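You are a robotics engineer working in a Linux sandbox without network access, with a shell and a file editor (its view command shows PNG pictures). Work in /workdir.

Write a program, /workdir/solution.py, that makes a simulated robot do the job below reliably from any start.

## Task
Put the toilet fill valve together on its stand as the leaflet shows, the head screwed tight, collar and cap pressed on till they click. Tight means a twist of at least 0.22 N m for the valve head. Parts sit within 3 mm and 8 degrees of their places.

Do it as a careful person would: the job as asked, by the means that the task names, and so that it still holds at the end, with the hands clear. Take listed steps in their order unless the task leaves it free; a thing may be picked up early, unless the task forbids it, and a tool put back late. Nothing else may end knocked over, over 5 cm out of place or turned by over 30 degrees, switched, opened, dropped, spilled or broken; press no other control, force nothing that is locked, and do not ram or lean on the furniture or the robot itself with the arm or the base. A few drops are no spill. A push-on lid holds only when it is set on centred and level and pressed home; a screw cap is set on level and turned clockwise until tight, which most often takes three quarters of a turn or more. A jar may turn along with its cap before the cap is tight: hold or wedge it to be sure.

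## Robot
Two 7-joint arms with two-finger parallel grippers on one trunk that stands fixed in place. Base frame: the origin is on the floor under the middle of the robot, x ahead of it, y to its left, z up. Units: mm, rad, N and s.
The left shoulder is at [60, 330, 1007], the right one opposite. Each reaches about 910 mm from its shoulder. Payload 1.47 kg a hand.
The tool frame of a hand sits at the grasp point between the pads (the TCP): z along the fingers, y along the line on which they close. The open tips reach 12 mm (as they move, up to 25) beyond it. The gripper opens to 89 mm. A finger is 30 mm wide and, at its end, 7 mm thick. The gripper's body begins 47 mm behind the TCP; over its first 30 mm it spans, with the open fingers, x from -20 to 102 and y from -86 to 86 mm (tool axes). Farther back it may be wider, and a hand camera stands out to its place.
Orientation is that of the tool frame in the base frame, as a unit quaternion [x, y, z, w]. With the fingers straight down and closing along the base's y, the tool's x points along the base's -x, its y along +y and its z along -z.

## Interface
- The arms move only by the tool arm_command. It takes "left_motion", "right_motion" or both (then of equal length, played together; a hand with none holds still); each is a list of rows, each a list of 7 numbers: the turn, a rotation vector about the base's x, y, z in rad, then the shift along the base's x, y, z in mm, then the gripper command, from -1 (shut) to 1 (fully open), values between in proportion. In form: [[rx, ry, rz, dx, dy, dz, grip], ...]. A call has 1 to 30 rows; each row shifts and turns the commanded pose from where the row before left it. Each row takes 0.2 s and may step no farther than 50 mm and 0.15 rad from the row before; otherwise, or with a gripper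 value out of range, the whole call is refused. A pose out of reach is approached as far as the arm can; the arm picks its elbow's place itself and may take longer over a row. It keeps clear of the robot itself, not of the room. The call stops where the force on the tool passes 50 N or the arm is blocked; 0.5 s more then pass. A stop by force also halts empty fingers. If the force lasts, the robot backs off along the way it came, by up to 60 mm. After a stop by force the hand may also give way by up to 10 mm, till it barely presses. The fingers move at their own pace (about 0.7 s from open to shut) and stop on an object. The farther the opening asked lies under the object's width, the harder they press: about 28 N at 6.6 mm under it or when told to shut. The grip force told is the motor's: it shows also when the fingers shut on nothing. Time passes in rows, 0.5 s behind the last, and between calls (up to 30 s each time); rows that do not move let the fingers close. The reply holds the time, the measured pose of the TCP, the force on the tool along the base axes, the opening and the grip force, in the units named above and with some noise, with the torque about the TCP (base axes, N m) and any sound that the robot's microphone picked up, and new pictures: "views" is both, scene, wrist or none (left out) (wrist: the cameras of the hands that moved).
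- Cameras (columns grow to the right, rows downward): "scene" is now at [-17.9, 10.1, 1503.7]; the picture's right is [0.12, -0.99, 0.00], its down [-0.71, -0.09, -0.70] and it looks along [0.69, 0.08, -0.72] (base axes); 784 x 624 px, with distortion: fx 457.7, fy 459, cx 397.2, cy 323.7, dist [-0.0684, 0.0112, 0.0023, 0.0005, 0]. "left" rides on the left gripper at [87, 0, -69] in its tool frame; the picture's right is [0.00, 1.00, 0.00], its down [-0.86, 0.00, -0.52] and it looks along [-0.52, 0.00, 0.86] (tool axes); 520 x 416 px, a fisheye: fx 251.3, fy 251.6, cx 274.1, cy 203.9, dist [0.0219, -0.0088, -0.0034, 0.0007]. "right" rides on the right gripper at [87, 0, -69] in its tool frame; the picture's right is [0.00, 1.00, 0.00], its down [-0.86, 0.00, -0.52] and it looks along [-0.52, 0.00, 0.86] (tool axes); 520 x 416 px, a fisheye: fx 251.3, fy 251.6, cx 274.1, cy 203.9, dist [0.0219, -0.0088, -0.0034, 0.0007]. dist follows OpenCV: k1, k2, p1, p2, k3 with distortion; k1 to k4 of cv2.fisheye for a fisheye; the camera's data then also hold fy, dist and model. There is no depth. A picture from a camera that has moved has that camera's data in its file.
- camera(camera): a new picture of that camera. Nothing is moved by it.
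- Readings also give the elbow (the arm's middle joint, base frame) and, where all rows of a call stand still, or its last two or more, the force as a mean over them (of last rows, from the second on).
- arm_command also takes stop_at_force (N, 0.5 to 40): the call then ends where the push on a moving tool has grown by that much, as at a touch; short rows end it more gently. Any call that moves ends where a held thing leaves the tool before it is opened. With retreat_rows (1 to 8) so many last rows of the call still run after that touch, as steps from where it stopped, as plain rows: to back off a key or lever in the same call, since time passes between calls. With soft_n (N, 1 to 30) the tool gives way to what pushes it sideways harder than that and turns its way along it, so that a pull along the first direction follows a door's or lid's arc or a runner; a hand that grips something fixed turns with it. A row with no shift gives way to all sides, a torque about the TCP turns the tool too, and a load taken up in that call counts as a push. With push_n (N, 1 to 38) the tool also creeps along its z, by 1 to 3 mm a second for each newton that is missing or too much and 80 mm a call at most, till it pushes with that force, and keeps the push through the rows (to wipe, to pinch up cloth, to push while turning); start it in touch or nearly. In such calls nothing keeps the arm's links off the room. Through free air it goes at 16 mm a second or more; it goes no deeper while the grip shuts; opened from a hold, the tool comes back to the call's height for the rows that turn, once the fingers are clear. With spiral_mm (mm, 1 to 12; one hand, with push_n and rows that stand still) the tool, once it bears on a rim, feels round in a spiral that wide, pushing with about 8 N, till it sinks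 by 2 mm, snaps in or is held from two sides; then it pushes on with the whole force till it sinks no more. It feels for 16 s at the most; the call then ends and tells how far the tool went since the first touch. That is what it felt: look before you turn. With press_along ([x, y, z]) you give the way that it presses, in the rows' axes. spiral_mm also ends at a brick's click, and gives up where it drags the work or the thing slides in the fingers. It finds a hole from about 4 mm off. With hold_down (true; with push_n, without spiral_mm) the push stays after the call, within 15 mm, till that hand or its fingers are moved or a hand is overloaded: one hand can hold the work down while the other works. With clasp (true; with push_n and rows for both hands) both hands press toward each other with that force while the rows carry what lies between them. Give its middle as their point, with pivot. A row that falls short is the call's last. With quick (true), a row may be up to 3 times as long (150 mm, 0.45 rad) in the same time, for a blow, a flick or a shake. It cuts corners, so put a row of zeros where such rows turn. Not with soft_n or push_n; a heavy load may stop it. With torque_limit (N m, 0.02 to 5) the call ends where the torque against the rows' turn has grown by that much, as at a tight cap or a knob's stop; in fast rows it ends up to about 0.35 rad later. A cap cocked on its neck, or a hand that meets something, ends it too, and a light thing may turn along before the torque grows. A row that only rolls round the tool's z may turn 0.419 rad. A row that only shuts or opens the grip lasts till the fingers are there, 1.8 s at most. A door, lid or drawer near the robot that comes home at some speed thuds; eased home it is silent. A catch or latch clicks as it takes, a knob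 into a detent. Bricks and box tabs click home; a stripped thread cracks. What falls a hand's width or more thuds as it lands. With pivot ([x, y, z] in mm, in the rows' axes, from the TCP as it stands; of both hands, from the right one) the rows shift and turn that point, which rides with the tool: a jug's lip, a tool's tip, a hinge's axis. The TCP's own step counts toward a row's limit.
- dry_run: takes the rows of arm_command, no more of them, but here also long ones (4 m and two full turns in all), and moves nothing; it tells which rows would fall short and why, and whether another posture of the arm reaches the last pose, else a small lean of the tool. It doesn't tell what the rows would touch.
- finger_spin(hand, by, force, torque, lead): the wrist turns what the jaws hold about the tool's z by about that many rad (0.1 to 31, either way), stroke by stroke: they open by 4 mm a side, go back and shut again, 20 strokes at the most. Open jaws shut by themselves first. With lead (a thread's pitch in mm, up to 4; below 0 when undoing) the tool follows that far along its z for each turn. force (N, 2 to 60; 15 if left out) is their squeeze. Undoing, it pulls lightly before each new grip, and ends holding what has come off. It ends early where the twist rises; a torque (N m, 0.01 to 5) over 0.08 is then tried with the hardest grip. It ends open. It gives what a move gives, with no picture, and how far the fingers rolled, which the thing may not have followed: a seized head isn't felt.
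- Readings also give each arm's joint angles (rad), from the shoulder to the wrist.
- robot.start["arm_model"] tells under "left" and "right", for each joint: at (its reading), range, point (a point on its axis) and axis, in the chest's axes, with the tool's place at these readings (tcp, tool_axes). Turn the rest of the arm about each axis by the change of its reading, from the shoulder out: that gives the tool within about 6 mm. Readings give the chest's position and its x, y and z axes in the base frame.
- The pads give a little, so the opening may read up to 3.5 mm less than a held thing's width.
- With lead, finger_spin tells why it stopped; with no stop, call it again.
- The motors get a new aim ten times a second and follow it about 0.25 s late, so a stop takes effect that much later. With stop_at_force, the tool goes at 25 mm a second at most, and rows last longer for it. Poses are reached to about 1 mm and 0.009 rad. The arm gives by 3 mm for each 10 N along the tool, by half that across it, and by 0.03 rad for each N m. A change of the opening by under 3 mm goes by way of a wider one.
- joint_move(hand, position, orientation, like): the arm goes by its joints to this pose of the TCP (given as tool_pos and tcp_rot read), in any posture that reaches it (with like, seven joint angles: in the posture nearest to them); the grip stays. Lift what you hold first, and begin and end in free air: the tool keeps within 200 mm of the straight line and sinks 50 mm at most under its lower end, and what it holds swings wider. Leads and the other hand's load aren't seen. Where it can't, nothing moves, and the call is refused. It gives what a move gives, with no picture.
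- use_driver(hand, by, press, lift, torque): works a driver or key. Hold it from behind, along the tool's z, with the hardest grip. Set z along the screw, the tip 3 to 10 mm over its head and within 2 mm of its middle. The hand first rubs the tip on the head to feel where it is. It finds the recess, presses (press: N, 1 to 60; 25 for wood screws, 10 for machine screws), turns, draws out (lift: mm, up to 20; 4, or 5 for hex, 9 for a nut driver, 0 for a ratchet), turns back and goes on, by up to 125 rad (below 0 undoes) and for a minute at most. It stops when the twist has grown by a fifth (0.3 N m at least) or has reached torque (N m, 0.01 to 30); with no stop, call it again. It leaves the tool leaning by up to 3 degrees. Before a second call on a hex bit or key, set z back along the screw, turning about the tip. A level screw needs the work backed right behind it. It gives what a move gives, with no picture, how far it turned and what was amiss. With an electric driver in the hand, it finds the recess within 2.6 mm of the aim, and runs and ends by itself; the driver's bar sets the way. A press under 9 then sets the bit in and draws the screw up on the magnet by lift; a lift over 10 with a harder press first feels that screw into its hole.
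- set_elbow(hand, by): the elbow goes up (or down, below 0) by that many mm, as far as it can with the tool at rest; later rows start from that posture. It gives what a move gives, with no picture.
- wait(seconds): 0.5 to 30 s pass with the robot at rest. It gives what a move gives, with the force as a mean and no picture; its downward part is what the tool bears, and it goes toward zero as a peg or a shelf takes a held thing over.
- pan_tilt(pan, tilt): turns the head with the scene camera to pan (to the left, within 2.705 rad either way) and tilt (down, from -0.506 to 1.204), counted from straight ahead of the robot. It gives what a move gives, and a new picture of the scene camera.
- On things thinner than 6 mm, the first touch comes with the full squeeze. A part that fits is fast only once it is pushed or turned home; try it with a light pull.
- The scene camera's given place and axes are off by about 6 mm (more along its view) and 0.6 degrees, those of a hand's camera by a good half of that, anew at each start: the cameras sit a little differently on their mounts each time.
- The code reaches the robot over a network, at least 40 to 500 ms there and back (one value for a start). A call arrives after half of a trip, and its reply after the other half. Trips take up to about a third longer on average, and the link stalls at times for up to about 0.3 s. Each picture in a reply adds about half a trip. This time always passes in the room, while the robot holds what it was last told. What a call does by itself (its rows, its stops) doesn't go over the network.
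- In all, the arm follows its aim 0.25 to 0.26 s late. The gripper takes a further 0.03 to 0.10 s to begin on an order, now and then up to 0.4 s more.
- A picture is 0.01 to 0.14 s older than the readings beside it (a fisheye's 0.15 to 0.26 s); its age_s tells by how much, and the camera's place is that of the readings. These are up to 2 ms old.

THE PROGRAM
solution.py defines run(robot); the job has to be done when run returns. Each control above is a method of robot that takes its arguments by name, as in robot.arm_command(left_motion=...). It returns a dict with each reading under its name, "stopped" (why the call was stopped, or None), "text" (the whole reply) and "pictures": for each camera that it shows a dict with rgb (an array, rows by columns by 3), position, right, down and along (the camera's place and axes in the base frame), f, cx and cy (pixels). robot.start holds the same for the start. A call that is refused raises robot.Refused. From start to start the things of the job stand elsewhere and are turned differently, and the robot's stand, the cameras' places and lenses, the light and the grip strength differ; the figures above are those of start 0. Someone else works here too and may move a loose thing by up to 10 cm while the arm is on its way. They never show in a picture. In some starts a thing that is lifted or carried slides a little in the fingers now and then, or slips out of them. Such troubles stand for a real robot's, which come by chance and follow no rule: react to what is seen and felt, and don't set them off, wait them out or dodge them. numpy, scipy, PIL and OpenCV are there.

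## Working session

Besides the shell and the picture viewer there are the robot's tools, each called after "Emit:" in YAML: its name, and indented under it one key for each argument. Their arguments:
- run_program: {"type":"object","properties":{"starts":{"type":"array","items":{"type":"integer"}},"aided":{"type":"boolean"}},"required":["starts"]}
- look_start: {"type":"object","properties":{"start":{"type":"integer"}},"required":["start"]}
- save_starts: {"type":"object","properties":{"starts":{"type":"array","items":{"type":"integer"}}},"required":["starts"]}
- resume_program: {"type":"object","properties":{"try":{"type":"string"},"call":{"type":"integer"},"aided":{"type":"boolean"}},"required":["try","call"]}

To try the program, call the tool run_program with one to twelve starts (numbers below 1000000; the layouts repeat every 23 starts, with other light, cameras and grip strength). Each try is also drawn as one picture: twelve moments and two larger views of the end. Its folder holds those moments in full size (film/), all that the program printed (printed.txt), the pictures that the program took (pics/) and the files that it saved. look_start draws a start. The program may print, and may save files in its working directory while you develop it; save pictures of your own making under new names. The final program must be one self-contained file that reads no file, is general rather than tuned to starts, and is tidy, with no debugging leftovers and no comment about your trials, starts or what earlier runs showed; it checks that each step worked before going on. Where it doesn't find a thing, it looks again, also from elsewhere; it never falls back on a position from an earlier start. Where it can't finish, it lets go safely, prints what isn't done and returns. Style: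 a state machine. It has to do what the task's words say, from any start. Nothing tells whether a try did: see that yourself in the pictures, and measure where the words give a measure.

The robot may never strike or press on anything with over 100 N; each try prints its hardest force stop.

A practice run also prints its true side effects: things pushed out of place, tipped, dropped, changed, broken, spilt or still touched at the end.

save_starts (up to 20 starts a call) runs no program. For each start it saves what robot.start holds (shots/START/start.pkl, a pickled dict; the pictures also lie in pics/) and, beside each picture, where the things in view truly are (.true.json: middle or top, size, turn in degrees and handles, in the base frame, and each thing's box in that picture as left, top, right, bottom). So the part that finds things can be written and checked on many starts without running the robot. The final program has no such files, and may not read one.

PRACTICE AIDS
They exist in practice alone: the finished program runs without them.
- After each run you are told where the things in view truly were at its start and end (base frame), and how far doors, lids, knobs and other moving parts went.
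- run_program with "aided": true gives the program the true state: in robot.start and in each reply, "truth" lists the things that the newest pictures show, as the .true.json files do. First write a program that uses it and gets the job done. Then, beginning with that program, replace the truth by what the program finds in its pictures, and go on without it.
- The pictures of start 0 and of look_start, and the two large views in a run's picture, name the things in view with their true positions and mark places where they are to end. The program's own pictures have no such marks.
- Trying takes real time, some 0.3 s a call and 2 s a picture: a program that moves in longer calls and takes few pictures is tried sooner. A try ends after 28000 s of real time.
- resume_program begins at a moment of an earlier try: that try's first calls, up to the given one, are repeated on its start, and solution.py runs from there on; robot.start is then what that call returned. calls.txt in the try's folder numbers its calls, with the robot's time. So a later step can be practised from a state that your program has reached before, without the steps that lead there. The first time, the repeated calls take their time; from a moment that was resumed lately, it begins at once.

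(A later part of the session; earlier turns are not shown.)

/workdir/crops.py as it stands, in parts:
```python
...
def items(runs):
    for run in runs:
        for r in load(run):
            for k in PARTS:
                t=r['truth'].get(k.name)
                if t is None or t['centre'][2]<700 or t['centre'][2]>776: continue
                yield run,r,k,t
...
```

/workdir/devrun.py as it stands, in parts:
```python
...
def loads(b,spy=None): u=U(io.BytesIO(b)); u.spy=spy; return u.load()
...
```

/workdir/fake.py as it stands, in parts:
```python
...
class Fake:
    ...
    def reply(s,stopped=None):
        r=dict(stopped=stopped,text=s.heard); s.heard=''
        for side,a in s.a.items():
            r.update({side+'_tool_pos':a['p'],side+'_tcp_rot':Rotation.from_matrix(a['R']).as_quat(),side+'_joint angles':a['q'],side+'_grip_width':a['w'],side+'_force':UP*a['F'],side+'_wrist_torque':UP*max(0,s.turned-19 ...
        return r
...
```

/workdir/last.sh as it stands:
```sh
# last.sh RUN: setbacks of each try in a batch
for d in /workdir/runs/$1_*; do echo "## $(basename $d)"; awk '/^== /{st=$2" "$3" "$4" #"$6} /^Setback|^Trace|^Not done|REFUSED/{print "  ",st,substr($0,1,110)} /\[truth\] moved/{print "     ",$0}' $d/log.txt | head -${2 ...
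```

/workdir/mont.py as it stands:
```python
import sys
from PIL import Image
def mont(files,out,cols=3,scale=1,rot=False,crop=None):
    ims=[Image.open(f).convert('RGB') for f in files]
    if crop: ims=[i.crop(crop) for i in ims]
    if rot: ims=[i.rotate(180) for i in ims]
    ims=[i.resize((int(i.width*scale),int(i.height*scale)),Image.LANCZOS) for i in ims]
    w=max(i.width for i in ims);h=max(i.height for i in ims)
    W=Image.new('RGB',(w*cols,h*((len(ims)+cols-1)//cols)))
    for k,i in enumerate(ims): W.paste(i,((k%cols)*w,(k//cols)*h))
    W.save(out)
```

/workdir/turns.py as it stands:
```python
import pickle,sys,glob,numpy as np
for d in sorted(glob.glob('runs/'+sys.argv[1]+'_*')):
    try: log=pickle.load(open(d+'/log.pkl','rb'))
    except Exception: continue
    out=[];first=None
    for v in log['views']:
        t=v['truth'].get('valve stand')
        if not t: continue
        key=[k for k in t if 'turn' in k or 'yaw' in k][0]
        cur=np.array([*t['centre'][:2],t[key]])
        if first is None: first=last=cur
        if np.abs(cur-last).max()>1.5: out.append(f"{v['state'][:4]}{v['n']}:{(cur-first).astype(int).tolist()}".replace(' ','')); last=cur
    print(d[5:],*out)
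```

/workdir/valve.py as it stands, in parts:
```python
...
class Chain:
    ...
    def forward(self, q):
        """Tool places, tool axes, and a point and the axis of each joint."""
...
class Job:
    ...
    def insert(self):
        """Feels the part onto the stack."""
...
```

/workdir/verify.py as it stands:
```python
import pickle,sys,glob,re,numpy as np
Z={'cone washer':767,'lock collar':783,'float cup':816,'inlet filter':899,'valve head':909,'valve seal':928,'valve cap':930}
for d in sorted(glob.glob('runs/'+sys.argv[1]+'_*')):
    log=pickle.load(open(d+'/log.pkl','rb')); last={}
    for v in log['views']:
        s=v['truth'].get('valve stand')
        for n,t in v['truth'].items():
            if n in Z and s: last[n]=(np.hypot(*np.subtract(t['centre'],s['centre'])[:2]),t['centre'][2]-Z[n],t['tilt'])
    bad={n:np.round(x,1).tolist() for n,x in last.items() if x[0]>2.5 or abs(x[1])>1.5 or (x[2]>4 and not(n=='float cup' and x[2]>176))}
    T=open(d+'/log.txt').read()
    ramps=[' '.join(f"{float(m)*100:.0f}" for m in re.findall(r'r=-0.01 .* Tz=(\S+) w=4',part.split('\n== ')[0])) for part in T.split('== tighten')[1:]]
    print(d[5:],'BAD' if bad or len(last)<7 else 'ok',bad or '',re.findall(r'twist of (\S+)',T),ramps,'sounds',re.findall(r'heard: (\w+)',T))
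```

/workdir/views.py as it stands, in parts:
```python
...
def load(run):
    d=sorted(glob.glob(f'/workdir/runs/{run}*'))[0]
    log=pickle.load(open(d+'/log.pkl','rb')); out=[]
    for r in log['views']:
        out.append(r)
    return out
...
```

Emit:
run_program:
  starts: [316,317,318,319,320,321,322,323,324,325,326,327]
  aided: true

```text
start 316: the program ran to its end; ended at 762 s after 454 calls; force stops 0; side effects: none; picture: runs/047_start316/film.png
truly, at the start (base frame, mm): valve stand middle [697.0, -15.0, 822.0], turned -83.0 degrees; cone washer middle [603.0, 92.0, 747.0], turned 12.0 degrees; float cup middle [730.0, 127.0, 765.0], turned 85.0 degrees; inlet filter middle [543.0, -1.0, 755.0], turned 159.0 degrees; valve seal middle [595.0, 18.0, 749.0], turned -128.0 degrees; lock collar middle [607.0, 203.0, 748.0], turned -63.0 degrees; valve head middle [665.0, -139.0, 757.0], turned 74.0 degrees; valve cap middle [815.0, -257.0, 754.0], turned 27.0 degrees; filter holder middle [595.0, -165.0, 748.0], turned -90.0 degrees
truly, at the end (base frame, mm): valve stand middle [697.0, -15.0, 822.0], turned -82.0 degrees; cone washer middle [696.0, -15.0, 767.0], turned 8.0 degrees; float cup middle [696.0, -15.0, 816.0], turned 74.0 degrees; inlet filter middle [697.0, -14.0, 899.0], turned 164.0 degrees; valve seal middle [696.0, -15.0, 928.0], turned -134.0 degrees; valve head middle [697.0, -15.0, 909.0], turned 65.0 degrees; valve cap middle [697.0, -15.0, 930.0], turned 47.0 degrees
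{'The fill valve is put together.': 1}

start 317: the program ran to its end; ended at 879 s after 454 calls; force stops 0; side effects: none; picture: runs/047_start317/film.png
truly, at the start (base frame, mm): valve stand middle [706.0, 126.0, 822.0], turned 179.0 degrees; cone washer middle [609.0, 238.0, 747.0], turned 135.0 degrees; float cup middle [734.0, -75.0, 765.0], turned 116.0 degrees; inlet filter middle [660.0, -116.0, 755.0], turned -159.0 degrees; valve seal middle [663.0, 7.0, 749.0], turned 59.0 degrees; lock collar middle [689.0, 249.0, 748.0], turned -125.0 degrees; valve head middle [610.0, -207.0, 757.0], turned 54.0 degrees; valve cap middle [584.0, 112.0, 754.0], turned 129.0 degrees; filter holder middle [595.0, -65.0, 748.0], turned -90.0 degrees
truly, at the end (base frame, mm): valve stand middle [684.0, 105.0, 822.0], turned 178.0 degrees; cone washer middle [684.0, 105.0, 767.0], turned 132.0 degrees; float cup middle [683.0, 105.0, 816.0], turned 127.0 degrees; valve head middle [684.0, 105.0, 909.0], turned 59.0 degrees; valve cap middle [684.0, 105.0, 930.0], turned 124.0 degrees
{'The fill valve is put together.': 1}

start 318: the program ran to its end; ended at 682 s after 432 calls; force stops 0; side effects: none; picture: runs/047_start318/film.png
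truly, at the start (base frame, mm): valve stand middle [571.0, -443.0, 822.0], turned -137.0 degrees; cone washer middle [649.0, -324.0, 747.0], turned 120.0 degrees; float cup middle [743.0, -241.0, 765.0], turned 59.0 degrees; inlet filter middle [292.0, -553.0, 755.0], turned 107.0 degrees; valve seal middle [527.0, -303.0, 749.0], turned 33.0 degrees; lock collar middle [678.0, -146.0, 748.0], turned -99.0 degrees; valve head middle [436.0, -535.0, 757.0], turned -177.0 degrees; valve cap middle [443.0, -665.0, 754.0], turned -125.0 degrees; filter holder middle [410.0, -431.0, 748.0], turned -135.0 degrees
truly, at the end (base frame, mm): valve stand middle [570.0, -442.0, 822.0], turned -135.0 degrees; cone washer middle [570.0, -442.0, 767.0], turned 144.0 degrees; float cup middle [570.0, -443.0, 816.0], turned 40.0 degrees; inlet filter middle [570.0, -442.0, 899.0], turned 140.0 degrees; lock collar middle [570.0, -442.0, 783.0], turned -125.0 degrees; valve head middle [570.0, -442.0, 909.0], turned -178.0 degrees; valve cap middle [570.0, -442.0, 930.0], turned -96.0 degrees
{'The fill valve is put together.': 1}

start 319: the program ran to its end; ended at 1006 s after 544 calls; force stops 0; side effects: none; picture: runs/047_start319/film.png
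truly, at the start (base frame, mm): valve stand middle [682.0, -16.0, 822.0], turned 123.0 degrees; cone washer middle [617.0, 143.0, 747.0], turned -122.0 degrees; float cup middle [734.0, 132.0, 765.0], turned 95.0 degrees; inlet filter middle [584.0, -320.0, 755.0], turned -94.0 degrees; valve seal middle [560.0, 74.0, 749.0], turned -139.0 degrees; lock collar middle [644.0, 298.0, 748.0], turned -140.0 degrees; valve head middle [790.0, -266.0, 757.0], turned -100.0 degrees; valve cap middle [680.0, -191.0, 754.0], turned -10.0 degrees; filter holder middle [595.0, -165.0, 748.0], turned -90.0 degrees
truly, at the end (base frame, mm): valve stand middle [682.0, -16.0, 822.0], turned 122.0 degrees; cone washer middle [682.0, -17.0, 767.0], turned -119.0 degrees; float cup middle [682.0, -15.0, 816.0], turned 99.0 degrees; inlet filter middle [682.0, -16.0, 899.0], turned -71.0 degrees; valve seal middle [682.0, -17.0, 928.0], turned -152.0 degrees; lock collar middle [682.0, -16.0, 783.0], turned -168.0 degrees; valve head middle [682.0, -16.0, 909.0], turned -110.0 degrees; valve cap middle [682.0, -16.0, 930.0], turned 5.0 degrees
{'Setback: the left arm was stopped: stopped in row 5 (left ha': 2, 'The fill valve is put together.': 1}

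start 320: the program ran to its end; ended at 711 s after 426 calls; force stops 0; side effects: none; picture: runs/047_start320/film.png
truly, at the start (base frame, mm): valve stand middle [698.0, -89.0, 822.0], turned -94.0 degrees; cone washer middle [717.0, 97.0, 747.0], turned 73.0 degrees; float cup middle [678.0, 262.0, 765.0], turned -114.0 degrees; inlet filter middle [746.0, -213.0, 755.0], turned -29.0 degrees; valve seal middle [648.0, -324.0, 749.0], turned 1.0 degrees; lock collar middle [584.0, 107.0, 748.0], turned -175.0 degrees; valve head middle [668.0, -226.0, 757.0], turned -149.0 degrees; valve cap middle [688.0, 18.0, 754.0], turned 76.0 degrees; filter holder middle [595.0, -165.0, 748.0], turned -90.0 degrees
truly, at the end (base frame, mm): valve stand middle [698.0, -88.0, 822.0], turned -94.0 degrees; cone washer middle [698.0, -88.0, 767.0], turned 68.0 degrees; float cup middle [697.0, -87.0, 816.0], turned -141.0 degrees; lock collar middle [698.0, -88.0, 783.0], turned 167.0 degrees; valve head middle [698.0, -88.0, 909.0], turned -159.0 degrees; valve cap middle [698.0, -88.0, 930.0], turned 70.0 degrees
{'The fill valve is put together.': 1}

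start 321: the program ran to its end; ended at 736 s after 463 calls; force stops 0; side effects: none; picture: runs/047_start321/film.png
truly, at the start (base frame, mm): valve stand middle [699.0, 53.0, 822.0], turned -94.0 degrees; cone washer middle [639.0, 164.0, 747.0], turned 160.0 degrees; float cup middle [822.0, -87.0, 765.0], turned -59.0 degrees; inlet filter middle [731.0, -77.0, 755.0], turned -176.0 degrees; valve seal middle [610.0, -247.0, 749.0], turned -125.0 degrees; lock collar middle [730.0, 158.0, 748.0], turned 124.0 degrees; valve head middle [582.0, -158.0, 757.0], turned 144.0 degrees; valve cap middle [702.0, -209.0, 754.0], turned 75.0 degrees; filter holder middle [595.0, -65.0, 748.0], turned -90.0 degrees
truly, at the end (base frame, mm): valve stand middle [700.0, 54.0, 822.0], turned -95.0 degrees; cone washer middle [700.0, 54.0, 767.0], turned 149.0 degrees; float cup middle [701.0, 53.0, 816.0], turned -46.0 degrees; lock collar middle [700.0, 54.0, 783.0], turned 111.0 degrees; valve head middle [700.0, 54.0, 909.0], turned 135.0 degrees; valve cap middle [700.0, 54.0, 930.0], turned 87.0 degrees
{'The fill valve is put together.': 1}

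start 322: the program ran to its end; ended at 897 s after 467 calls; force stops 0; side effects: none; picture: runs/047_start322/film.png
truly, at the start (base frame, mm): valve stand middle [697.0, 56.0, 822.0], turned -92.0 degrees; cone washer middle [589.0, 47.0, 747.0], turned -15.0 degrees; float cup middle [624.0, 206.0, 765.0], turned -72.0 degrees; inlet filter middle [687.0, -225.0, 755.0], turned 175.0 degrees; valve seal middle [676.0, -101.0, 749.0], turned -119.0 degrees; lock collar middle [668.0, 313.0, 748.0], turned -157.0 degrees; valve head middle [703.0, -171.0, 757.0], turned -6.0 degrees; valve cap middle [830.0, -9.0, 754.0], turned 2.0 degrees; filter holder middle [595.0, -65.0, 748.0], turned -90.0 degrees
truly, at the end (base frame, mm): valve stand middle [698.0, 56.0, 822.0], turned -93.0 degrees; cone washer middle [699.0, 56.0, 767.0], turned -19.0 degrees; float cup middle [699.0, 56.0, 816.0], turned -84.0 degrees; valve seal middle [699.0, 56.0, 928.0], turned -108.0 degrees; lock collar middle [698.0, 56.0, 783.0], turned 176.0 degrees; valve head middle [698.0, 56.0, 909.0], turned -8.0 degrees; valve cap middle [698.0, 56.0, 930.0], turned -8.0 degrees
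{'Setback: the right arm was stopped: stopped in row 11 (right': 1, 'The fill valve is put together.': 1}

start 323: the program ran to its end; ended at 749 s after 492 calls; force stops 0; side effects: none; picture: runs/047_start323/film.png
truly, at the start (base frame, mm): valve stand middle [724.0, -128.0, 822.0], turned 124.0 degrees; cone washer middle [600.0, 75.0, 747.0], turned 0.0 degrees; float cup middle [709.0, 205.0, 765.0], turned 38.0 degrees; inlet filter middle [596.0, 12.0, 755.0], turned -98.0 degrees; valve seal middle [652.0, -313.0, 749.0], turned -4.0 degrees; lock collar middle [599.0, 214.0, 748.0], turned 60.0 degrees; valve head middle [767.0, -282.0, 757.0], turned -157.0 degrees; valve cap middle [570.0, -273.0, 754.0], turned -115.0 degrees; filter holder middle [595.0, -165.0, 748.0], turned -90.0 degrees
truly, at the end (base frame, mm): valve stand middle [724.0, -127.0, 822.0], turned 122.0 degrees; cone washer middle [725.0, -127.0, 767.0], turned -12.0 degrees; float cup middle [725.0, -127.0, 816.0], turned 9.0 degrees; inlet filter middle [725.0, -127.0, 899.0], turned -104.0 degrees; valve seal middle [725.0, -126.0, 928.0], turned 9.0 degrees; lock collar middle [724.0, -127.0, 783.0], turned 36.0 degrees; valve head middle [724.0, -127.0, 909.0], turned -167.0 degrees; valve cap middle [724.0, -127.0, 930.0], turned -104.0 degrees
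{'The fill valve is put together.': 1}

start 324: the program ran to its end; ended at 782 s after 515 calls; force stops 0; side effects: none; picture: runs/047_start324/film.png
truly, at the start (base frame, mm): valve stand middle [702.0, 113.0, 822.0], turned -1.0 degrees; cone washer middle [706.0, 323.0, 747.0], turned -12.0 degrees; float cup middle [582.0, 18.0, 765.0], turned 82.0 degrees; inlet filter middle [559.0, 99.0, 755.0], turned -14.0 degrees; valve seal middle [701.0, -86.0, 749.0], turned -101.0 degrees; lock collar middle [618.0, 297.0, 748.0], turned -138.0 degrees; valve head middle [616.0, -201.0, 757.0], turned -174.0 degrees; valve cap middle [856.0, -80.0, 754.0], turned 126.0 degrees; filter holder middle [595.0, -65.0, 748.0], turned -90.0 degrees
truly, at the end (base frame, mm): valve stand middle [750.0, 38.0, 822.0], turned -4.0 degrees; cone washer middle [750.0, 38.0, 767.0], turned -35.0 degrees; float cup middle [751.0, 38.0, 816.0], turned 90.0 degrees; valve seal middle [750.0, 38.0, 928.0], turned -93.0 degrees; lock collar middle [750.0, 38.0, 783.0], turned -157.0 degrees; valve head middle [750.0, 39.0, 909.0], turned -172.0 degrees; valve cap middle [750.0, 38.0, 930.0], turned 137.0 degrees
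{'The fill valve is put together.': 1}

start 325: the program ran to its end; ended at 680 s after 442 calls; force stops 0; side effects: none; picture: runs/047_start325/film.png
truly, at the start (base frame, mm): valve stand middle [708.0, -30.0, 822.0], turned -95.0 degrees; cone washer middle [650.0, 237.0, 747.0], turned -116.0 degrees; float cup middle [656.0, 120.0, 765.0], turned 4.0 degrees; inlet filter middle [726.0, 113.0, 755.0], turned 4.0 degrees; valve seal middle [574.0, -297.0, 749.0], turned -77.0 degrees; lock collar middle [601.0, -47.0, 748.0], turned -86.0 degrees; valve head middle [602.0, -204.0, 757.0], turned -138.0 degrees; valve cap middle [755.0, -189.0, 754.0], turned 174.0 degrees; filter holder middle [595.0, -115.0, 748.0], turned -90.0 degrees
truly, at the end (base frame, mm): valve stand middle [708.0, -30.0, 822.0], turned -95.0 degrees; cone washer middle [708.0, -31.0, 767.0], turned -136.0 degrees; float cup middle [708.0, -31.0, 816.0], turned -6.0 degrees; valve seal middle [707.0, -30.0, 928.0], turned -56.0 degrees; lock collar middle [708.0, -30.0, 783.0], turned -54.0 degrees; valve head middle [708.0, -30.0, 909.0], turned -143.0 degrees; valve cap middle [708.0, -30.0, 930.0], turned -172.0 degrees
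{'The fill valve is put together.': 1}

start 326: the program ran to its end; ended at 765 s after 441 calls; force stops 0; side effects: none; picture: runs/047_start326/film.png
truly, at the start (base frame, mm): valve stand middle [698.0, 82.0, 822.0], turned -90.0 degrees; cone washer middle [524.0, 44.0, 747.0], turned -45.0 degrees; float cup middle [576.0, 141.0, 765.0], turned -40.0 degrees; inlet filter middle [655.0, 196.0, 755.0], turned 130.0 degrees; valve seal middle [710.0, -128.0, 749.0], turned -88.0 degrees; lock collar middle [817.0, 9.0, 748.0], turned 131.0 degrees; valve head middle [702.0, -199.0, 757.0], turned 98.0 degrees; valve cap middle [593.0, -252.0, 754.0], turned 122.0 degrees; filter holder middle [595.0, -65.0, 748.0], turned -90.0 degrees
truly, at the end (base frame, mm): valve stand middle [698.0, 82.0, 822.0], turned -92.0 degrees; cone washer middle [698.0, 82.0, 767.0], turned -54.0 degrees; float cup middle [697.0, 81.0, 816.0], turned -52.0 degrees; lock collar middle [698.0, 82.0, 783.0], turned 136.0 degrees; valve head middle [698.0, 82.0, 909.0], turned 92.0 degrees; valve cap middle [698.0, 82.0, 930.0], turned 148.0 degrees
{'Setback: the right arm was stopped: stopped (right hand): th': 5, 'The fill valve is put together.': 1}

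start 327: the program ran to its end; ended at 899 s after 451 calls; force stops 0; side effects: none; picture: runs/047_start327/film.png
truly, at the start (base frame, mm): valve stand middle [662.0, -14.0, 822.0], turned -175.0 degrees; cone washer middle [633.0, 304.0, 747.0], turned 98.0 degrees; float cup middle [658.0, 145.0, 765.0], turned 167.0 degrees; inlet filter middle [754.0, -69.0, 755.0], turned -120.0 degrees; valve seal middle [698.0, -122.0, 749.0], turned 92.0 degrees; lock collar middle [560.0, -14.0, 748.0], turned -95.0 degrees; valve head middle [697.0, -271.0, 757.0], turned 5.0 degrees; valve cap middle [637.0, -189.0, 754.0], turned -151.0 degrees; filter holder middle [595.0, -115.0, 748.0], turned -90.0 degrees
truly, at the end (base frame, mm): valve stand middle [661.0, -14.0, 822.0], turned -176.0 degrees; cone washer middle [661.0, -14.0, 767.0], turned 60.0 degrees; float cup middle [661.0, -15.0, 816.0], turned 153.0 degrees; lock collar middle [661.0, -14.0, 783.0], turned -91.0 degrees; valve head middle [661.0, -14.0, 909.0], turned 7.0 degrees; valve cap middle [661.0, -14.0, 930.0], turned -138.0 degrees
{'Setback: the right arm was stopped: stopped in row 5 (right ': 1, 'The fill valve is put together.': 1}
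```

```bash
cd /workdir; export OMP_NUM_THREADS=1; python3 verify.py 047; python3 turns.py 047; sh last.sh 047 | grep -v "^      *\[truth\] moved.*\(767.0\|783.0\|816.0\)" | cut -c1-190
```

```text
047_start316 ok  ['0.37'] ['18 32 41 39 36'] sounds ['snap', 'snap']
047_start317 ok  ['0.37'] ['16 27 30 35 41 41'] sounds ['snap', 'snap']
047_start318 ok  ['0.39'] ['21 47 41 46'] sounds ['snap', 'snap']
047_start319 ok  ['0.36'] ['22 27 24 26 30 37 32 34 43'] sounds ['snap', 'snap']
047_start320 ok  ['0.37'] ['16 23 26 27 27 28 32 32 35 36 34 35 44'] sounds ['snap', 'snap']
047_start321 ok  ['0.35'] ['16 24 22 21 27 18 30 32 34 33 34 38 33 22 28 27 28 32 26 20 20 15 26 23'] sounds ['snap', 'snap']
047_start322 ok  ['0.38'] ['21 22 26 27 40 41 42'] sounds ['snap', 'thud', 'snap']
047_start323 ok  ['0.38'] ['17 27 22 23 24 25 18 25 17 13 8 23 22 21 19 31 25', '20 21 22 27 20 14 22 18 17 22 13 20 17 20 8 19', '27 31 42 40 37'] sounds ['snap', 'snap']
047_start324 ok  ['0.37'] ['19 30 47 32 40'] sounds ['snap', 'snap']
047_start325 ok  ['0.36'] ['17 28 35 37 37 36'] sounds ['snap', 'snap']
047_start326 ok  ['0.38'] ['14 20 20 29 28 35 36 33 28 38 37 37 41'] sounds ['snap', 'snap']
047_start327 ok  ['0.36'] ['21 19 26 27 37 30 43 36'] sounds ['snap', 'snap']
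047_start316
047_start317 sear52:[-22,-21,0]
047_start318 tigh341:[-1,0,3]
047_start319
047_start320
047_start321
047_start322
047_start323 appr427:[0,1,-2]
047_start324 sear21:[47,-75,-3]
047_start325
047_start326 appr380:[0,0,-2]
047_start327
## 047_start316
## 047_start317
            [truth] moved valve stand [706.0, 126.0, 822.0] -> [684.0, 105.0, 822.0] tilt 0
## 047_start318
## 047_start319
   grasp [cone washer] #65 Setback: the left arm was stopped: stopped in row 5 (left hand): the held thing left the tool; the commanded p
   grasp [float cup] #180 Setback: the left arm was stopped: stopped in row 5 (left hand): the held thing left the tool; the commanded p
            [truth] moved float cup [734.0, 132.0, 765.0] -> [732.0, 119.0, 765.0] tilt 0
## 047_start320
## 047_start321
## 047_start322
   offer [valve cap] #415 Setback: the right arm was stopped: stopped in row 11 (right hand): the held thing left the tool; the commande
            [truth] moved valve cap [830.0, -9.0, 754.0] -> [822.0, -29.0, 754.0] tilt 0
## 047_start323
## 047_start324
            [truth] moved valve stand [702.0, 113.0, 822.0] -> [749.0, 38.0, 822.0] tilt 0
## 047_start325
## 047_start326
   begin [cone washer] #0 Setback: the right arm was stopped: stopped (right hand): the arm was blocked (forearm on something outside); 
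   search [cone washer] #7 Setback: the right arm was stopped: stopped (right hand): the arm was blocked (forearm on something outside); 
   search [cone washer] #11 Setback: the right arm was stopped: stopped (right hand): the arm was blocked; the commanded pose is now the m
   search [cone washer] #15 Setback: the right arm was stopped: stopped (right hand): the arm was blocked; the commanded pose is now the m
   search [cone washer] #19 Setback: the right arm was stopped: stopped (right hand): the arm was blocked; the commanded pose is now the m
## 047_start327
   grasp [cone washer] #60 Setback: the right arm was stopped: stopped in row 5 (right hand): the held thing left the tool; the commanded
            [truth] moved cone washer [633.0, 304.0, 747.0] -> [638.0, 305.0, 747.0] tilt 0
```

```bash
cd /workdir; awk '/^    #/{n=substr($1,2)+0} n<=32' runs/047_start326/log.txt | grep -v observe | cut -c1-260; python3 - <<'EOF'
import pickle,numpy as np,sys
sys.path.insert(0,'/workdir')
import devrun
log=pickle.load(open('runs/047_start326/log.pkl','rb'))
job=devrun.loads(log['states'][0][1])
for a in job.arms: print(a.side,a.place,a.joints,{k:v for k,v in a.reply.items() if 'elbow' in k and a.side in k})
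EOF
```

```text
== begin [cone washer] call 0 t=0 real=0 cpu=0
    #1 3 l s d=[0 0 0] r=0.00 p=[422.9, 187.6, 1006.7] F=[0.8, 0.2, 0.0] Tz=-0.01 w=88.6  
    #2 6 l j d=[0 0 0] r=0.00 p=[455.7, 189.3, 1201.7] F=[-1.2, -0.2, -0.5] Tz=0.02 w=88.6  [0.318, -0.41, 0.019, 1.88, 0.005, 1.323, -0.005]
    #3 8 r s d=[0 0 0] r=0.00 p=[504.1, -252.2, 1014.0] F=[0.3, 0.7, 1.6] Tz=0.01 w=89.0  
    #4 10 r j d=[0 0 0] r=0.00 p=[508.7, -248.4, 1049.8] F=[-0.2, -0.3, 0.1] Tz=-0.04 w=89.0 STOP stopped (right hand): the arm was blocked (forearm on something outsid [0.948, -0.216, -0.719, 1.997, -0.101, 1.21, -2.33]
    #5 12 r j d=[0 0 0] r=0.00 p=[503.6, -252.3, 1013.8] F=[0.4, -0.2, 0.5] Tz=0.01 w=89.0  [1.204, -0.164, -0.969, 2.002, -0.141, 1.237, -2.857]
Setback: the right arm was stopped: stopped (right hand): the arm was blocked (forearm on something outside); the commanded pose is now the measured one.
== recover [cone washer] call 5 t=12 real=11 cpu=2
    #6 13 r w d=[0 0 0] r=0.00 p=[503.6, -252.3, 1014.0] F=[-0.22, 0.04, -0.01] Tz=0.0 w=89.0  
    #7 14 r a d=[-0.5 -0.1  0. ] r=0.00 p=[503.6, -252.3, 1014.0] F=[-0.4, -0.8, 0.0] Tz=-0.02 w=89.0  
== review [cone washer] call 7 t=14 real=13 cpu=2
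== search [cone washer] call 7 t=14 real=13 cpu=2
    #8 16 r j d=[0 0 0] r=0.00 p=[509.0, -251.1, 1061.6] F=[0.1, 0.3, -0.5] Tz=-0.02 w=89.0 STOP stopped (right hand): the arm was blocked (forearm on something outsid [0.859, -0.227, -0.644, 1.991, -0.08, 1.21, -2.203]
    #9 18 r j d=[0 0 0] r=0.00 p=[503.9, -252.2, 1013.5] F=[0.0, 0.9, 0.5] Tz=-0.02 w=89.0  [1.148, -0.15, -0.92, 2.002, -0.127, 1.234, -2.868]
Setback: the right arm was stopped: stopped (right hand): the arm was blocked (forearm on something outside); the commanded pose is now the measured one.
== recover [cone washer] call 9 t=18 real=16 cpu=2
    #10 19 r w d=[0 0 0] r=0.00 p=[503.9, -252.2, 1013.6] F=[-0.1, -0.05, 0.0] Tz=-0.01 w=89.0  
    #11 20 r a d=[ 0.3  0.1 -0.4] r=0.00 p=[503.9, -252.2, 1013.6] F=[0.7, 0.1, -0.6] Tz=0.05 w=89.0  
== review [cone washer] call 11 t=20 real=18 cpu=2
== search [cone washer] call 11 t=20 real=18 cpu=2
    #12 23 r j d=[0 0 0] r=0.00 p=[510.1, -254.6, 1078.3] F=[-0.1, -0.2, -0.7] Tz=0.01 w=89.0 STOP stopped (right hand): the arm was blocked; the commanded pose is now t [0.726, -0.248, -0.531, 1.99, -0.051, 1.199, -2.033]
    #13 25 r j d=[0 0 0] r=0.00 p=[503.8, -251.7, 1013.8] F=[-0.1, 0.3, 0.9] Tz=-0.02 w=89.0  [1.091, -0.141, -0.866, 2.004, -0.117, 1.232, -2.875]
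Setback: the right arm was stopped: stopped (right hand): the arm was blocked; the commanded pose is now the measured one.
== recover [cone washer] call 13 t=25 real=22 cpu=2
    #14 26 r w d=[0 0 0] r=0.00 p=[503.7, -251.8, 1013.7] F=[-0.14, -0.05, 0.0] Tz=-0.04 w=89.0  
    #15 27 r a d=[-0.2  0.4  0.1] r=0.00 p=[503.7, -251.8, 1013.7] F=[-0.1, -0.1, -1.2] Tz=-0.01 w=89.0  
== review [cone washer] call 15 t=27 real=23 cpu=2
== search [cone washer] call 15 t=27 real=23 cpu=2
    #16 30 r j d=[0 0 0] r=0.00 p=[510.1, -256.9, 1086.1] F=[0.3, -0.2, -0.6] Tz=0.02 w=89.0 STOP stopped (right hand): the arm was blocked; the commanded pose is now t [0.798, -0.272, -0.592, 1.983, -0.082, 1.206, -1.932]
    #17 32 r j d=[0 0 0] r=0.00 p=[503.7, -251.5, 1013.8] F=[0.3, 0.1, 0.4] Tz=0.01 w=89.0  [1.03, -0.133, -0.81, 2.005, -0.106, 1.23, -2.88]
Setback: the right arm was stopped: stopped (right hand): the arm was blocked; the commanded pose is now the measured one.
== recover [cone washer] call 17 t=32 real=27 cpu=2
    #18 33 r w d=[0 0 0] r=0.00 p=[503.6, -251.5, 1014.0] F=[0.01, -0.23, -0.05] Tz=-0.02 w=89.0  
    #19 34 r a d=[-0.1  0.3  0.3] r=0.00 p=[503.7, -251.5, 1014.0] F=[-0.2, 0.0, 0.2] Tz=0.0 w=89.0  
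== review [cone washer] call 19 t=34 real=29 cpu=2
== search [cone washer] call 19 t=34 real=29 cpu=2
    #20 37 r j d=[0 0 0] r=0.00 p=[507.1, -260.5, 1137.1] F=[-0.7, 0.5, 0.6] Tz=0.03 w=89.0 STOP stopped (right hand): the arm was blocked; the commanded pose is now t [0.475, -0.335, -0.302, 1.974, -0.01, 1.182, -1.389]
    #21 40 r j d=[0 0 0] r=0.00 p=[503.5, -251.2, 1013.7] F=[0.3, 0.1, -0.9] Tz=-0.01 w=89.0  [0.935, -0.119, -0.721, 2.002, -0.087, 1.232, -2.894]
Setback: the right arm was stopped: stopped (right hand): the arm was blocked; the commanded pose is now the measured one.
== recover [cone washer] call 21 t=40 real=34 cpu=2
    #22 41 r w d=[0 0 0] r=0.00 p=[503.7, -251.3, 1014.0] F=[0.31, 0.02, -0.09] Tz=0.04 w=89.0  
    #23 42 r a d=[0.  0.2 0. ] r=0.00 p=[503.7, -251.3, 1014.0] F=[-0.5, 0.0, 0.7] Tz=-0.04 w=89.0  
== review [cone washer] call 23 t=42 real=35 cpu=2
== search [cone washer] call 23 t=42 real=35 cpu=2
    #24 46 r j d=[0 0 0] r=0.00 p=[475.1, -263.0, 1256.7] F=[0.3, -0.1, -0.2] Tz=-0.01 w=89.0  [0.162, -0.546, 0.0, 1.953, -0.003, 1.133, 0.002]
    #26 53 l a d=[0. 0. 0.] r=0.00 p=[456.1, 189.8, 1201.8] F=[-0.03, 0.24, -0.42] Tz=-0.02 w=88.6  
    #27 56 l j d=[0 0 0] r=0.00 p=[554.9, 188.5, 1010.2] F=[0.4, -0.5, -0.8] Tz=-0.01 w=88.6  [0.258, -0.227, 0.021, 2.623, 0.002, -0.152, 0.003]
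    #28 57 l w d=[0 0 0] r=0.00 p=[555.0, 188.5, 1010.3] F=[0.13, 0.17, -0.2] Tz=0.02 w=88.6  
    #30 66 l j d=[0 0 0] r=0.00 p=[577.2, 138.8, 1010.7] F=[0.2, -0.8, 0.2] Tz=-0.04 w=88.6  [0.323, -0.105, 0.03, 2.498, -0.003, -0.147, 0.007]
    #31 67 l w d=[0 0 0] r=0.00 p=[576.9, 138.5, 1010.2] F=[0.06, -0.01, -0.1] Tz=-0.03 w=88.6  
left [ 423.   187.6 1006.9] [ 1.08 -0.37 -0.62  2.22 -0.22  1.23 -2.57] {'left_elbow': [55.1, 401.0, 1294.6]}
right [ 504.1 -252.2 1014. ] [ 1.26 -0.18 -1.01  2.   -0.16  1.24 -2.84] {'right_elbow': [95.3, -368.3, 1300.9]}
```

View /workdir/runs/047_start326/film.png

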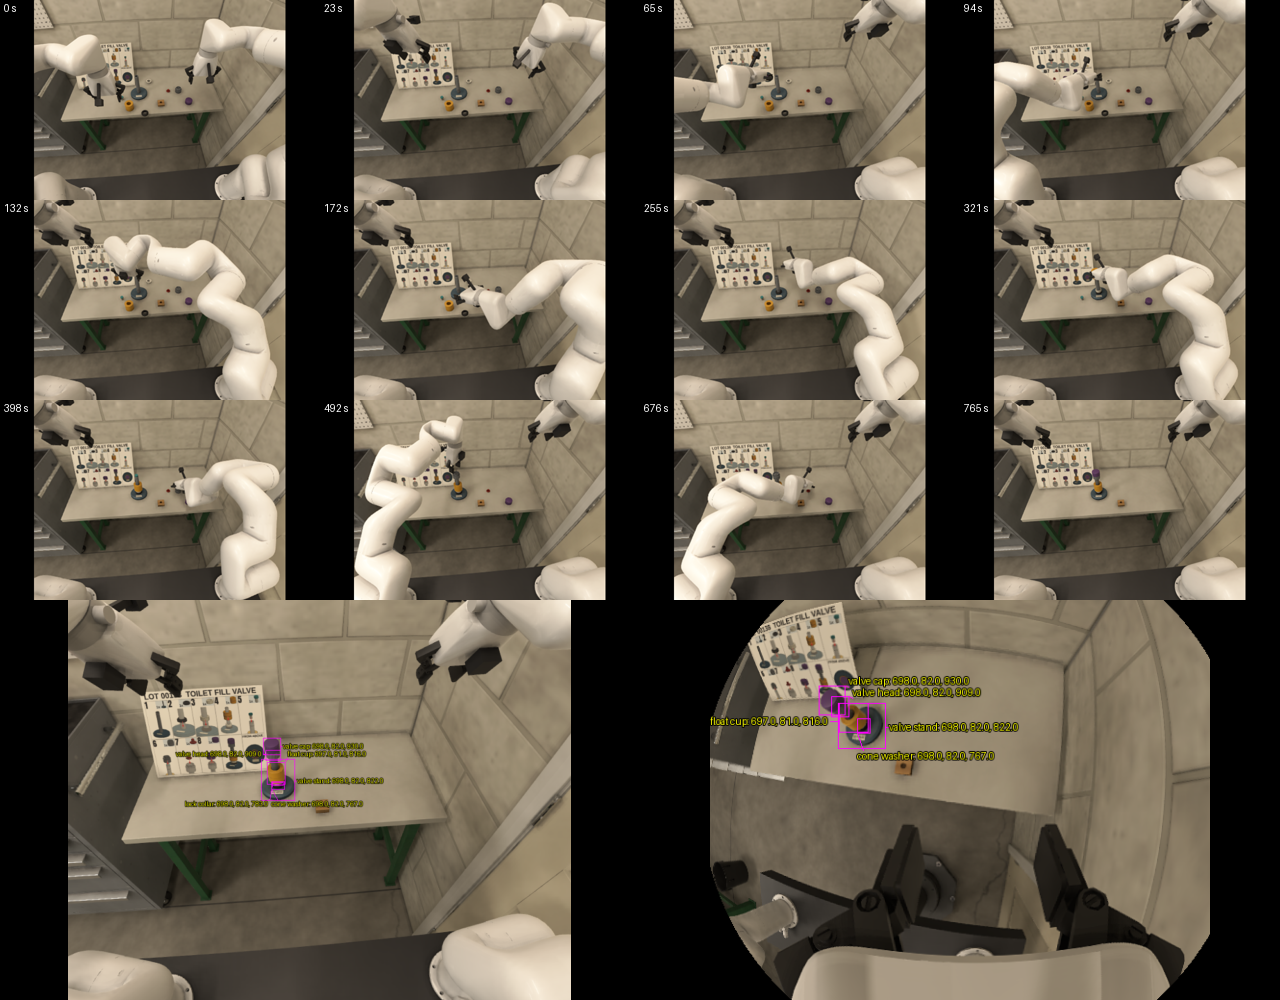

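```bash
cd /workdir; export OMP_NUM_THREADS=1; cat > /tmp/e.py <<'EOF'
import pickle,numpy as np,sys
sys.path.insert(0,'/workdir')
import devrun
from valve import *
log=pickle.load(open('runs/047_start326/log.pkl','rb'))
job=devrun.loads(log['states'][0][1]); a=job.arms[1]
print(a.chain.points,a.chain.axes,a.chain.zero)
q0=a.joints; q1=np.array([0.162, -0.546, 0.0, 1.953, -0.003, 1.133, 0.002])
Q=np.linspace(q0,q1,9); tcp,tool,P,ax=a.chain.forward(Q)
for q,t,p,x in zip(Q,tcp,P,ax): print(q[:4],t.round(),'j2',p[2].round(),'elbow',p[3].round(),'axis',x[3],'j4',p[4].round(),'wrist',p[5].round())
print()
Q=np.array([[0.948, -0.216, -0.719, 1.997, -0.101, 1.21, -2.33],[0.859, -0.227, -0.644, 1.991, -0.08, 1.21, -2.203],[0.726, -0.248, -0.531, 1.99, -0.051, 1.199, -2.033],[0.798, -0.272, -0.592, 1.983, -0.082, 1.206, -1.932],[0.475, -0.335, -0.302, 1.974, -0.01, 1.182, -1.389]]);tcp,tool,P,ax=a.chain.forward(Q)
for q,t,p,x in zip(Q,tcp,P,ax): print(q[:4],t.round(),'j2',p[2].round(),'elbow',p[3].round(),'axis',x[3],'j4',p[4].round(),'wrist',p[5].round())
EOF
python3 /tmp/e.py; cat layouts.py | head -30; ls shots | tr '\n' ' '
```

```text
[[  60.2 -330.  1006.9]
 [  60.2 -330.  1006.9]
 [  44.3 -378.9 1295.4]
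 [  95.2 -366.7 1300.2]
 [ 431.8 -274.8 1261. ]
 [ 431.8 -274.8 1261. ]
 [ 504.3 -252.2 1163.9]] [[ 0.    0.    1.  ]
 [-0.95  0.31  0.  ]
 [-0.05 -0.17  0.98]
 [-0.24  0.96  0.15]
 [ 0.9   0.28 -0.33]
 [-0.3   0.95  0.  ]
 [-0.    0.   -1.  ]] [ 1.26 -0.18 -1.01  2.   -0.16  1.24 -2.84]
[ 1.26 -0.18 -1.01  2.  ] [ 504. -252. 1014.] j2 [  44. -379. 1295.] elbow [  95. -367. 1300.] axis [-0.24  0.96  0.15] j4 [ 432. -275. 1261.] wrist [ 432. -275. 1261.]
[ 1.12 -0.22 -0.89  1.99] [ 508. -253. 1039.] j2 [  32. -388. 1293.] elbow [  83. -377. 1300.] axis [-0.24  0.96  0.17] j4 [ 422. -288. 1280.] wrist [ 422. -288. 1280.]
[ 0.98 -0.27 -0.76  1.99] [ 510. -256. 1067.] j2 [  17. -395. 1289.] elbow [  68. -384. 1299.] axis [-0.23  0.95  0.18] j4 [ 409. -301. 1300.] wrist [ 409. -301. 1300.]
[ 0.85 -0.31 -0.63  1.98] [ 510. -260. 1098.] j2 [   0. -398. 1286.] elbow [  50. -388. 1299.] axis [-0.23  0.96  0.18] j4 [ 392. -311. 1322.] wrist [ 392. -311. 1322.]
[ 0.71 -0.36 -0.51  1.98] [ 508. -264. 1131.] j2 [ -18. -397. 1281.] elbow [  31. -389. 1297.] axis [-0.22  0.96  0.17] j4 [ 371. -317. 1344.] wrist [ 371. -317. 1344.]
[ 0.57 -0.41 -0.38  1.97] [ 503. -267. 1165.] j2 [ -37. -393. 1276.] elbow [  11. -385. 1295.] axis [-0.22  0.97  0.15] j4 [ 349. -320. 1366.] wrist [ 349. -320. 1366.]
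[ 0.44 -0.45 -0.25  1.96] [ 495. -269. 1198.] j2 [ -56. -384. 1270.] elbow [  -9. -377. 1293.] axis [-0.2   0.97  0.11] j4 [ 324. -317. 1385.] wrist [ 324. -317. 1385.]
[ 0.3  -0.5  -0.13  1.96] [ 485. -267. 1229.] j2 [ -74. -371. 1264.] elbow [ -28. -364. 1289.] axis [-0.19  0.98  0.06] j4 [ 299. -309. 1403.] wrist [ 299. -309. 1403.]
[ 0.16 -0.55  0.    1.95] [ 475. -263. 1256.] j2 [ -90. -355. 1257.] elbow [ -46. -347. 1285.] axis [-0.16  0.99 -0.  ] j4 [ 275. -295. 1417.] wrist [ 275. -295. 1417.]

[ 0.95 -0.22 -0.72  2.  ] [ 509. -248. 1050.] j2 [  24. -381. 1293.] elbow [  74. -370. 1302.] axis [-0.24  0.96  0.14] j4 [ 414. -284. 1288.] wrist [ 414. -284. 1288.]
[ 0.86 -0.23 -0.64  1.99] [ 509. -251. 1062.] j2 [  17. -380. 1292.] elbow [  68. -370. 1302.] axis [-0.22  0.97  0.14] j4 [ 410. -290. 1297.] wrist [ 410. -290. 1297.]
[ 0.73 -0.25 -0.53  1.99] [ 510. -255. 1078.] j2 [   6. -378. 1291.] elbow [  57. -369. 1302.] axis [-0.21  0.97  0.12] j4 [ 401. -297. 1308.] wrist [ 401. -297. 1308.]
[ 0.8  -0.27 -0.59  1.98] [ 510. -257. 1085.] j2 [   5. -386. 1289.] elbow [  56. -377. 1301.] axis [-0.22  0.96  0.15] j4 [ 398. -301. 1314.] wrist [ 398. -301. 1314.]
[ 0.47 -0.34 -0.3   1.97] [ 507. -260. 1137.] j2 [ -26. -374. 1284.] elbow [  24. -366. 1300.] axis [-0.19  0.98  0.1 ] j4 [ 366. -306. 1349.] wrist [ 366. -306. 1349.]
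import json,glob,pickle,numpy as np
def layout(s):
    T={}
    for f in glob.glob(f'/workdir/shots/{s}/pics/*.true.json'):
        for t in json.load(open(f))['things']: T[t['name']]=t
    return T
names=['valve stand','cone washer','lock collar','float cup','inlet filter','valve head','valve seal','valve cap','filter holder','leaflet']
if __name__=='__main__':
    print(' '*3+''.join(f'{n[-8:]:>12}' for n in names))
    for s in range(23):
        T=layout(s)
        print(f'{s:2} '+''.join((f"{T[n]['centre'][0]:6.0f},{T[n]['centre'][1]:5.0f}" if n in T else ' '*11+'-') for n in names), T.get('leaflet',{}).get('yaw'))
0 1 10 11 12 13 14 15 16 17 18 19 2 20 21 22 3 4 5 57 6 69 7 70 71 72 73 74 75 76 77 78 79 8 80 81 82 83 84 85 86 87 9 
```

```bash
cd /workdir; python3 - <<'EOF'
from mont import mont
import glob
f=sorted(glob.glob('runs/047_start326/film/*'))
print(f[:3]); mont(f[:2],'m.png',cols=2)
EOF
```

```text
['runs/047_start326/film/00_0s.png', 'runs/047_start326/film/01_23s.png', 'runs/047_start326/film/02_65s.png']
```

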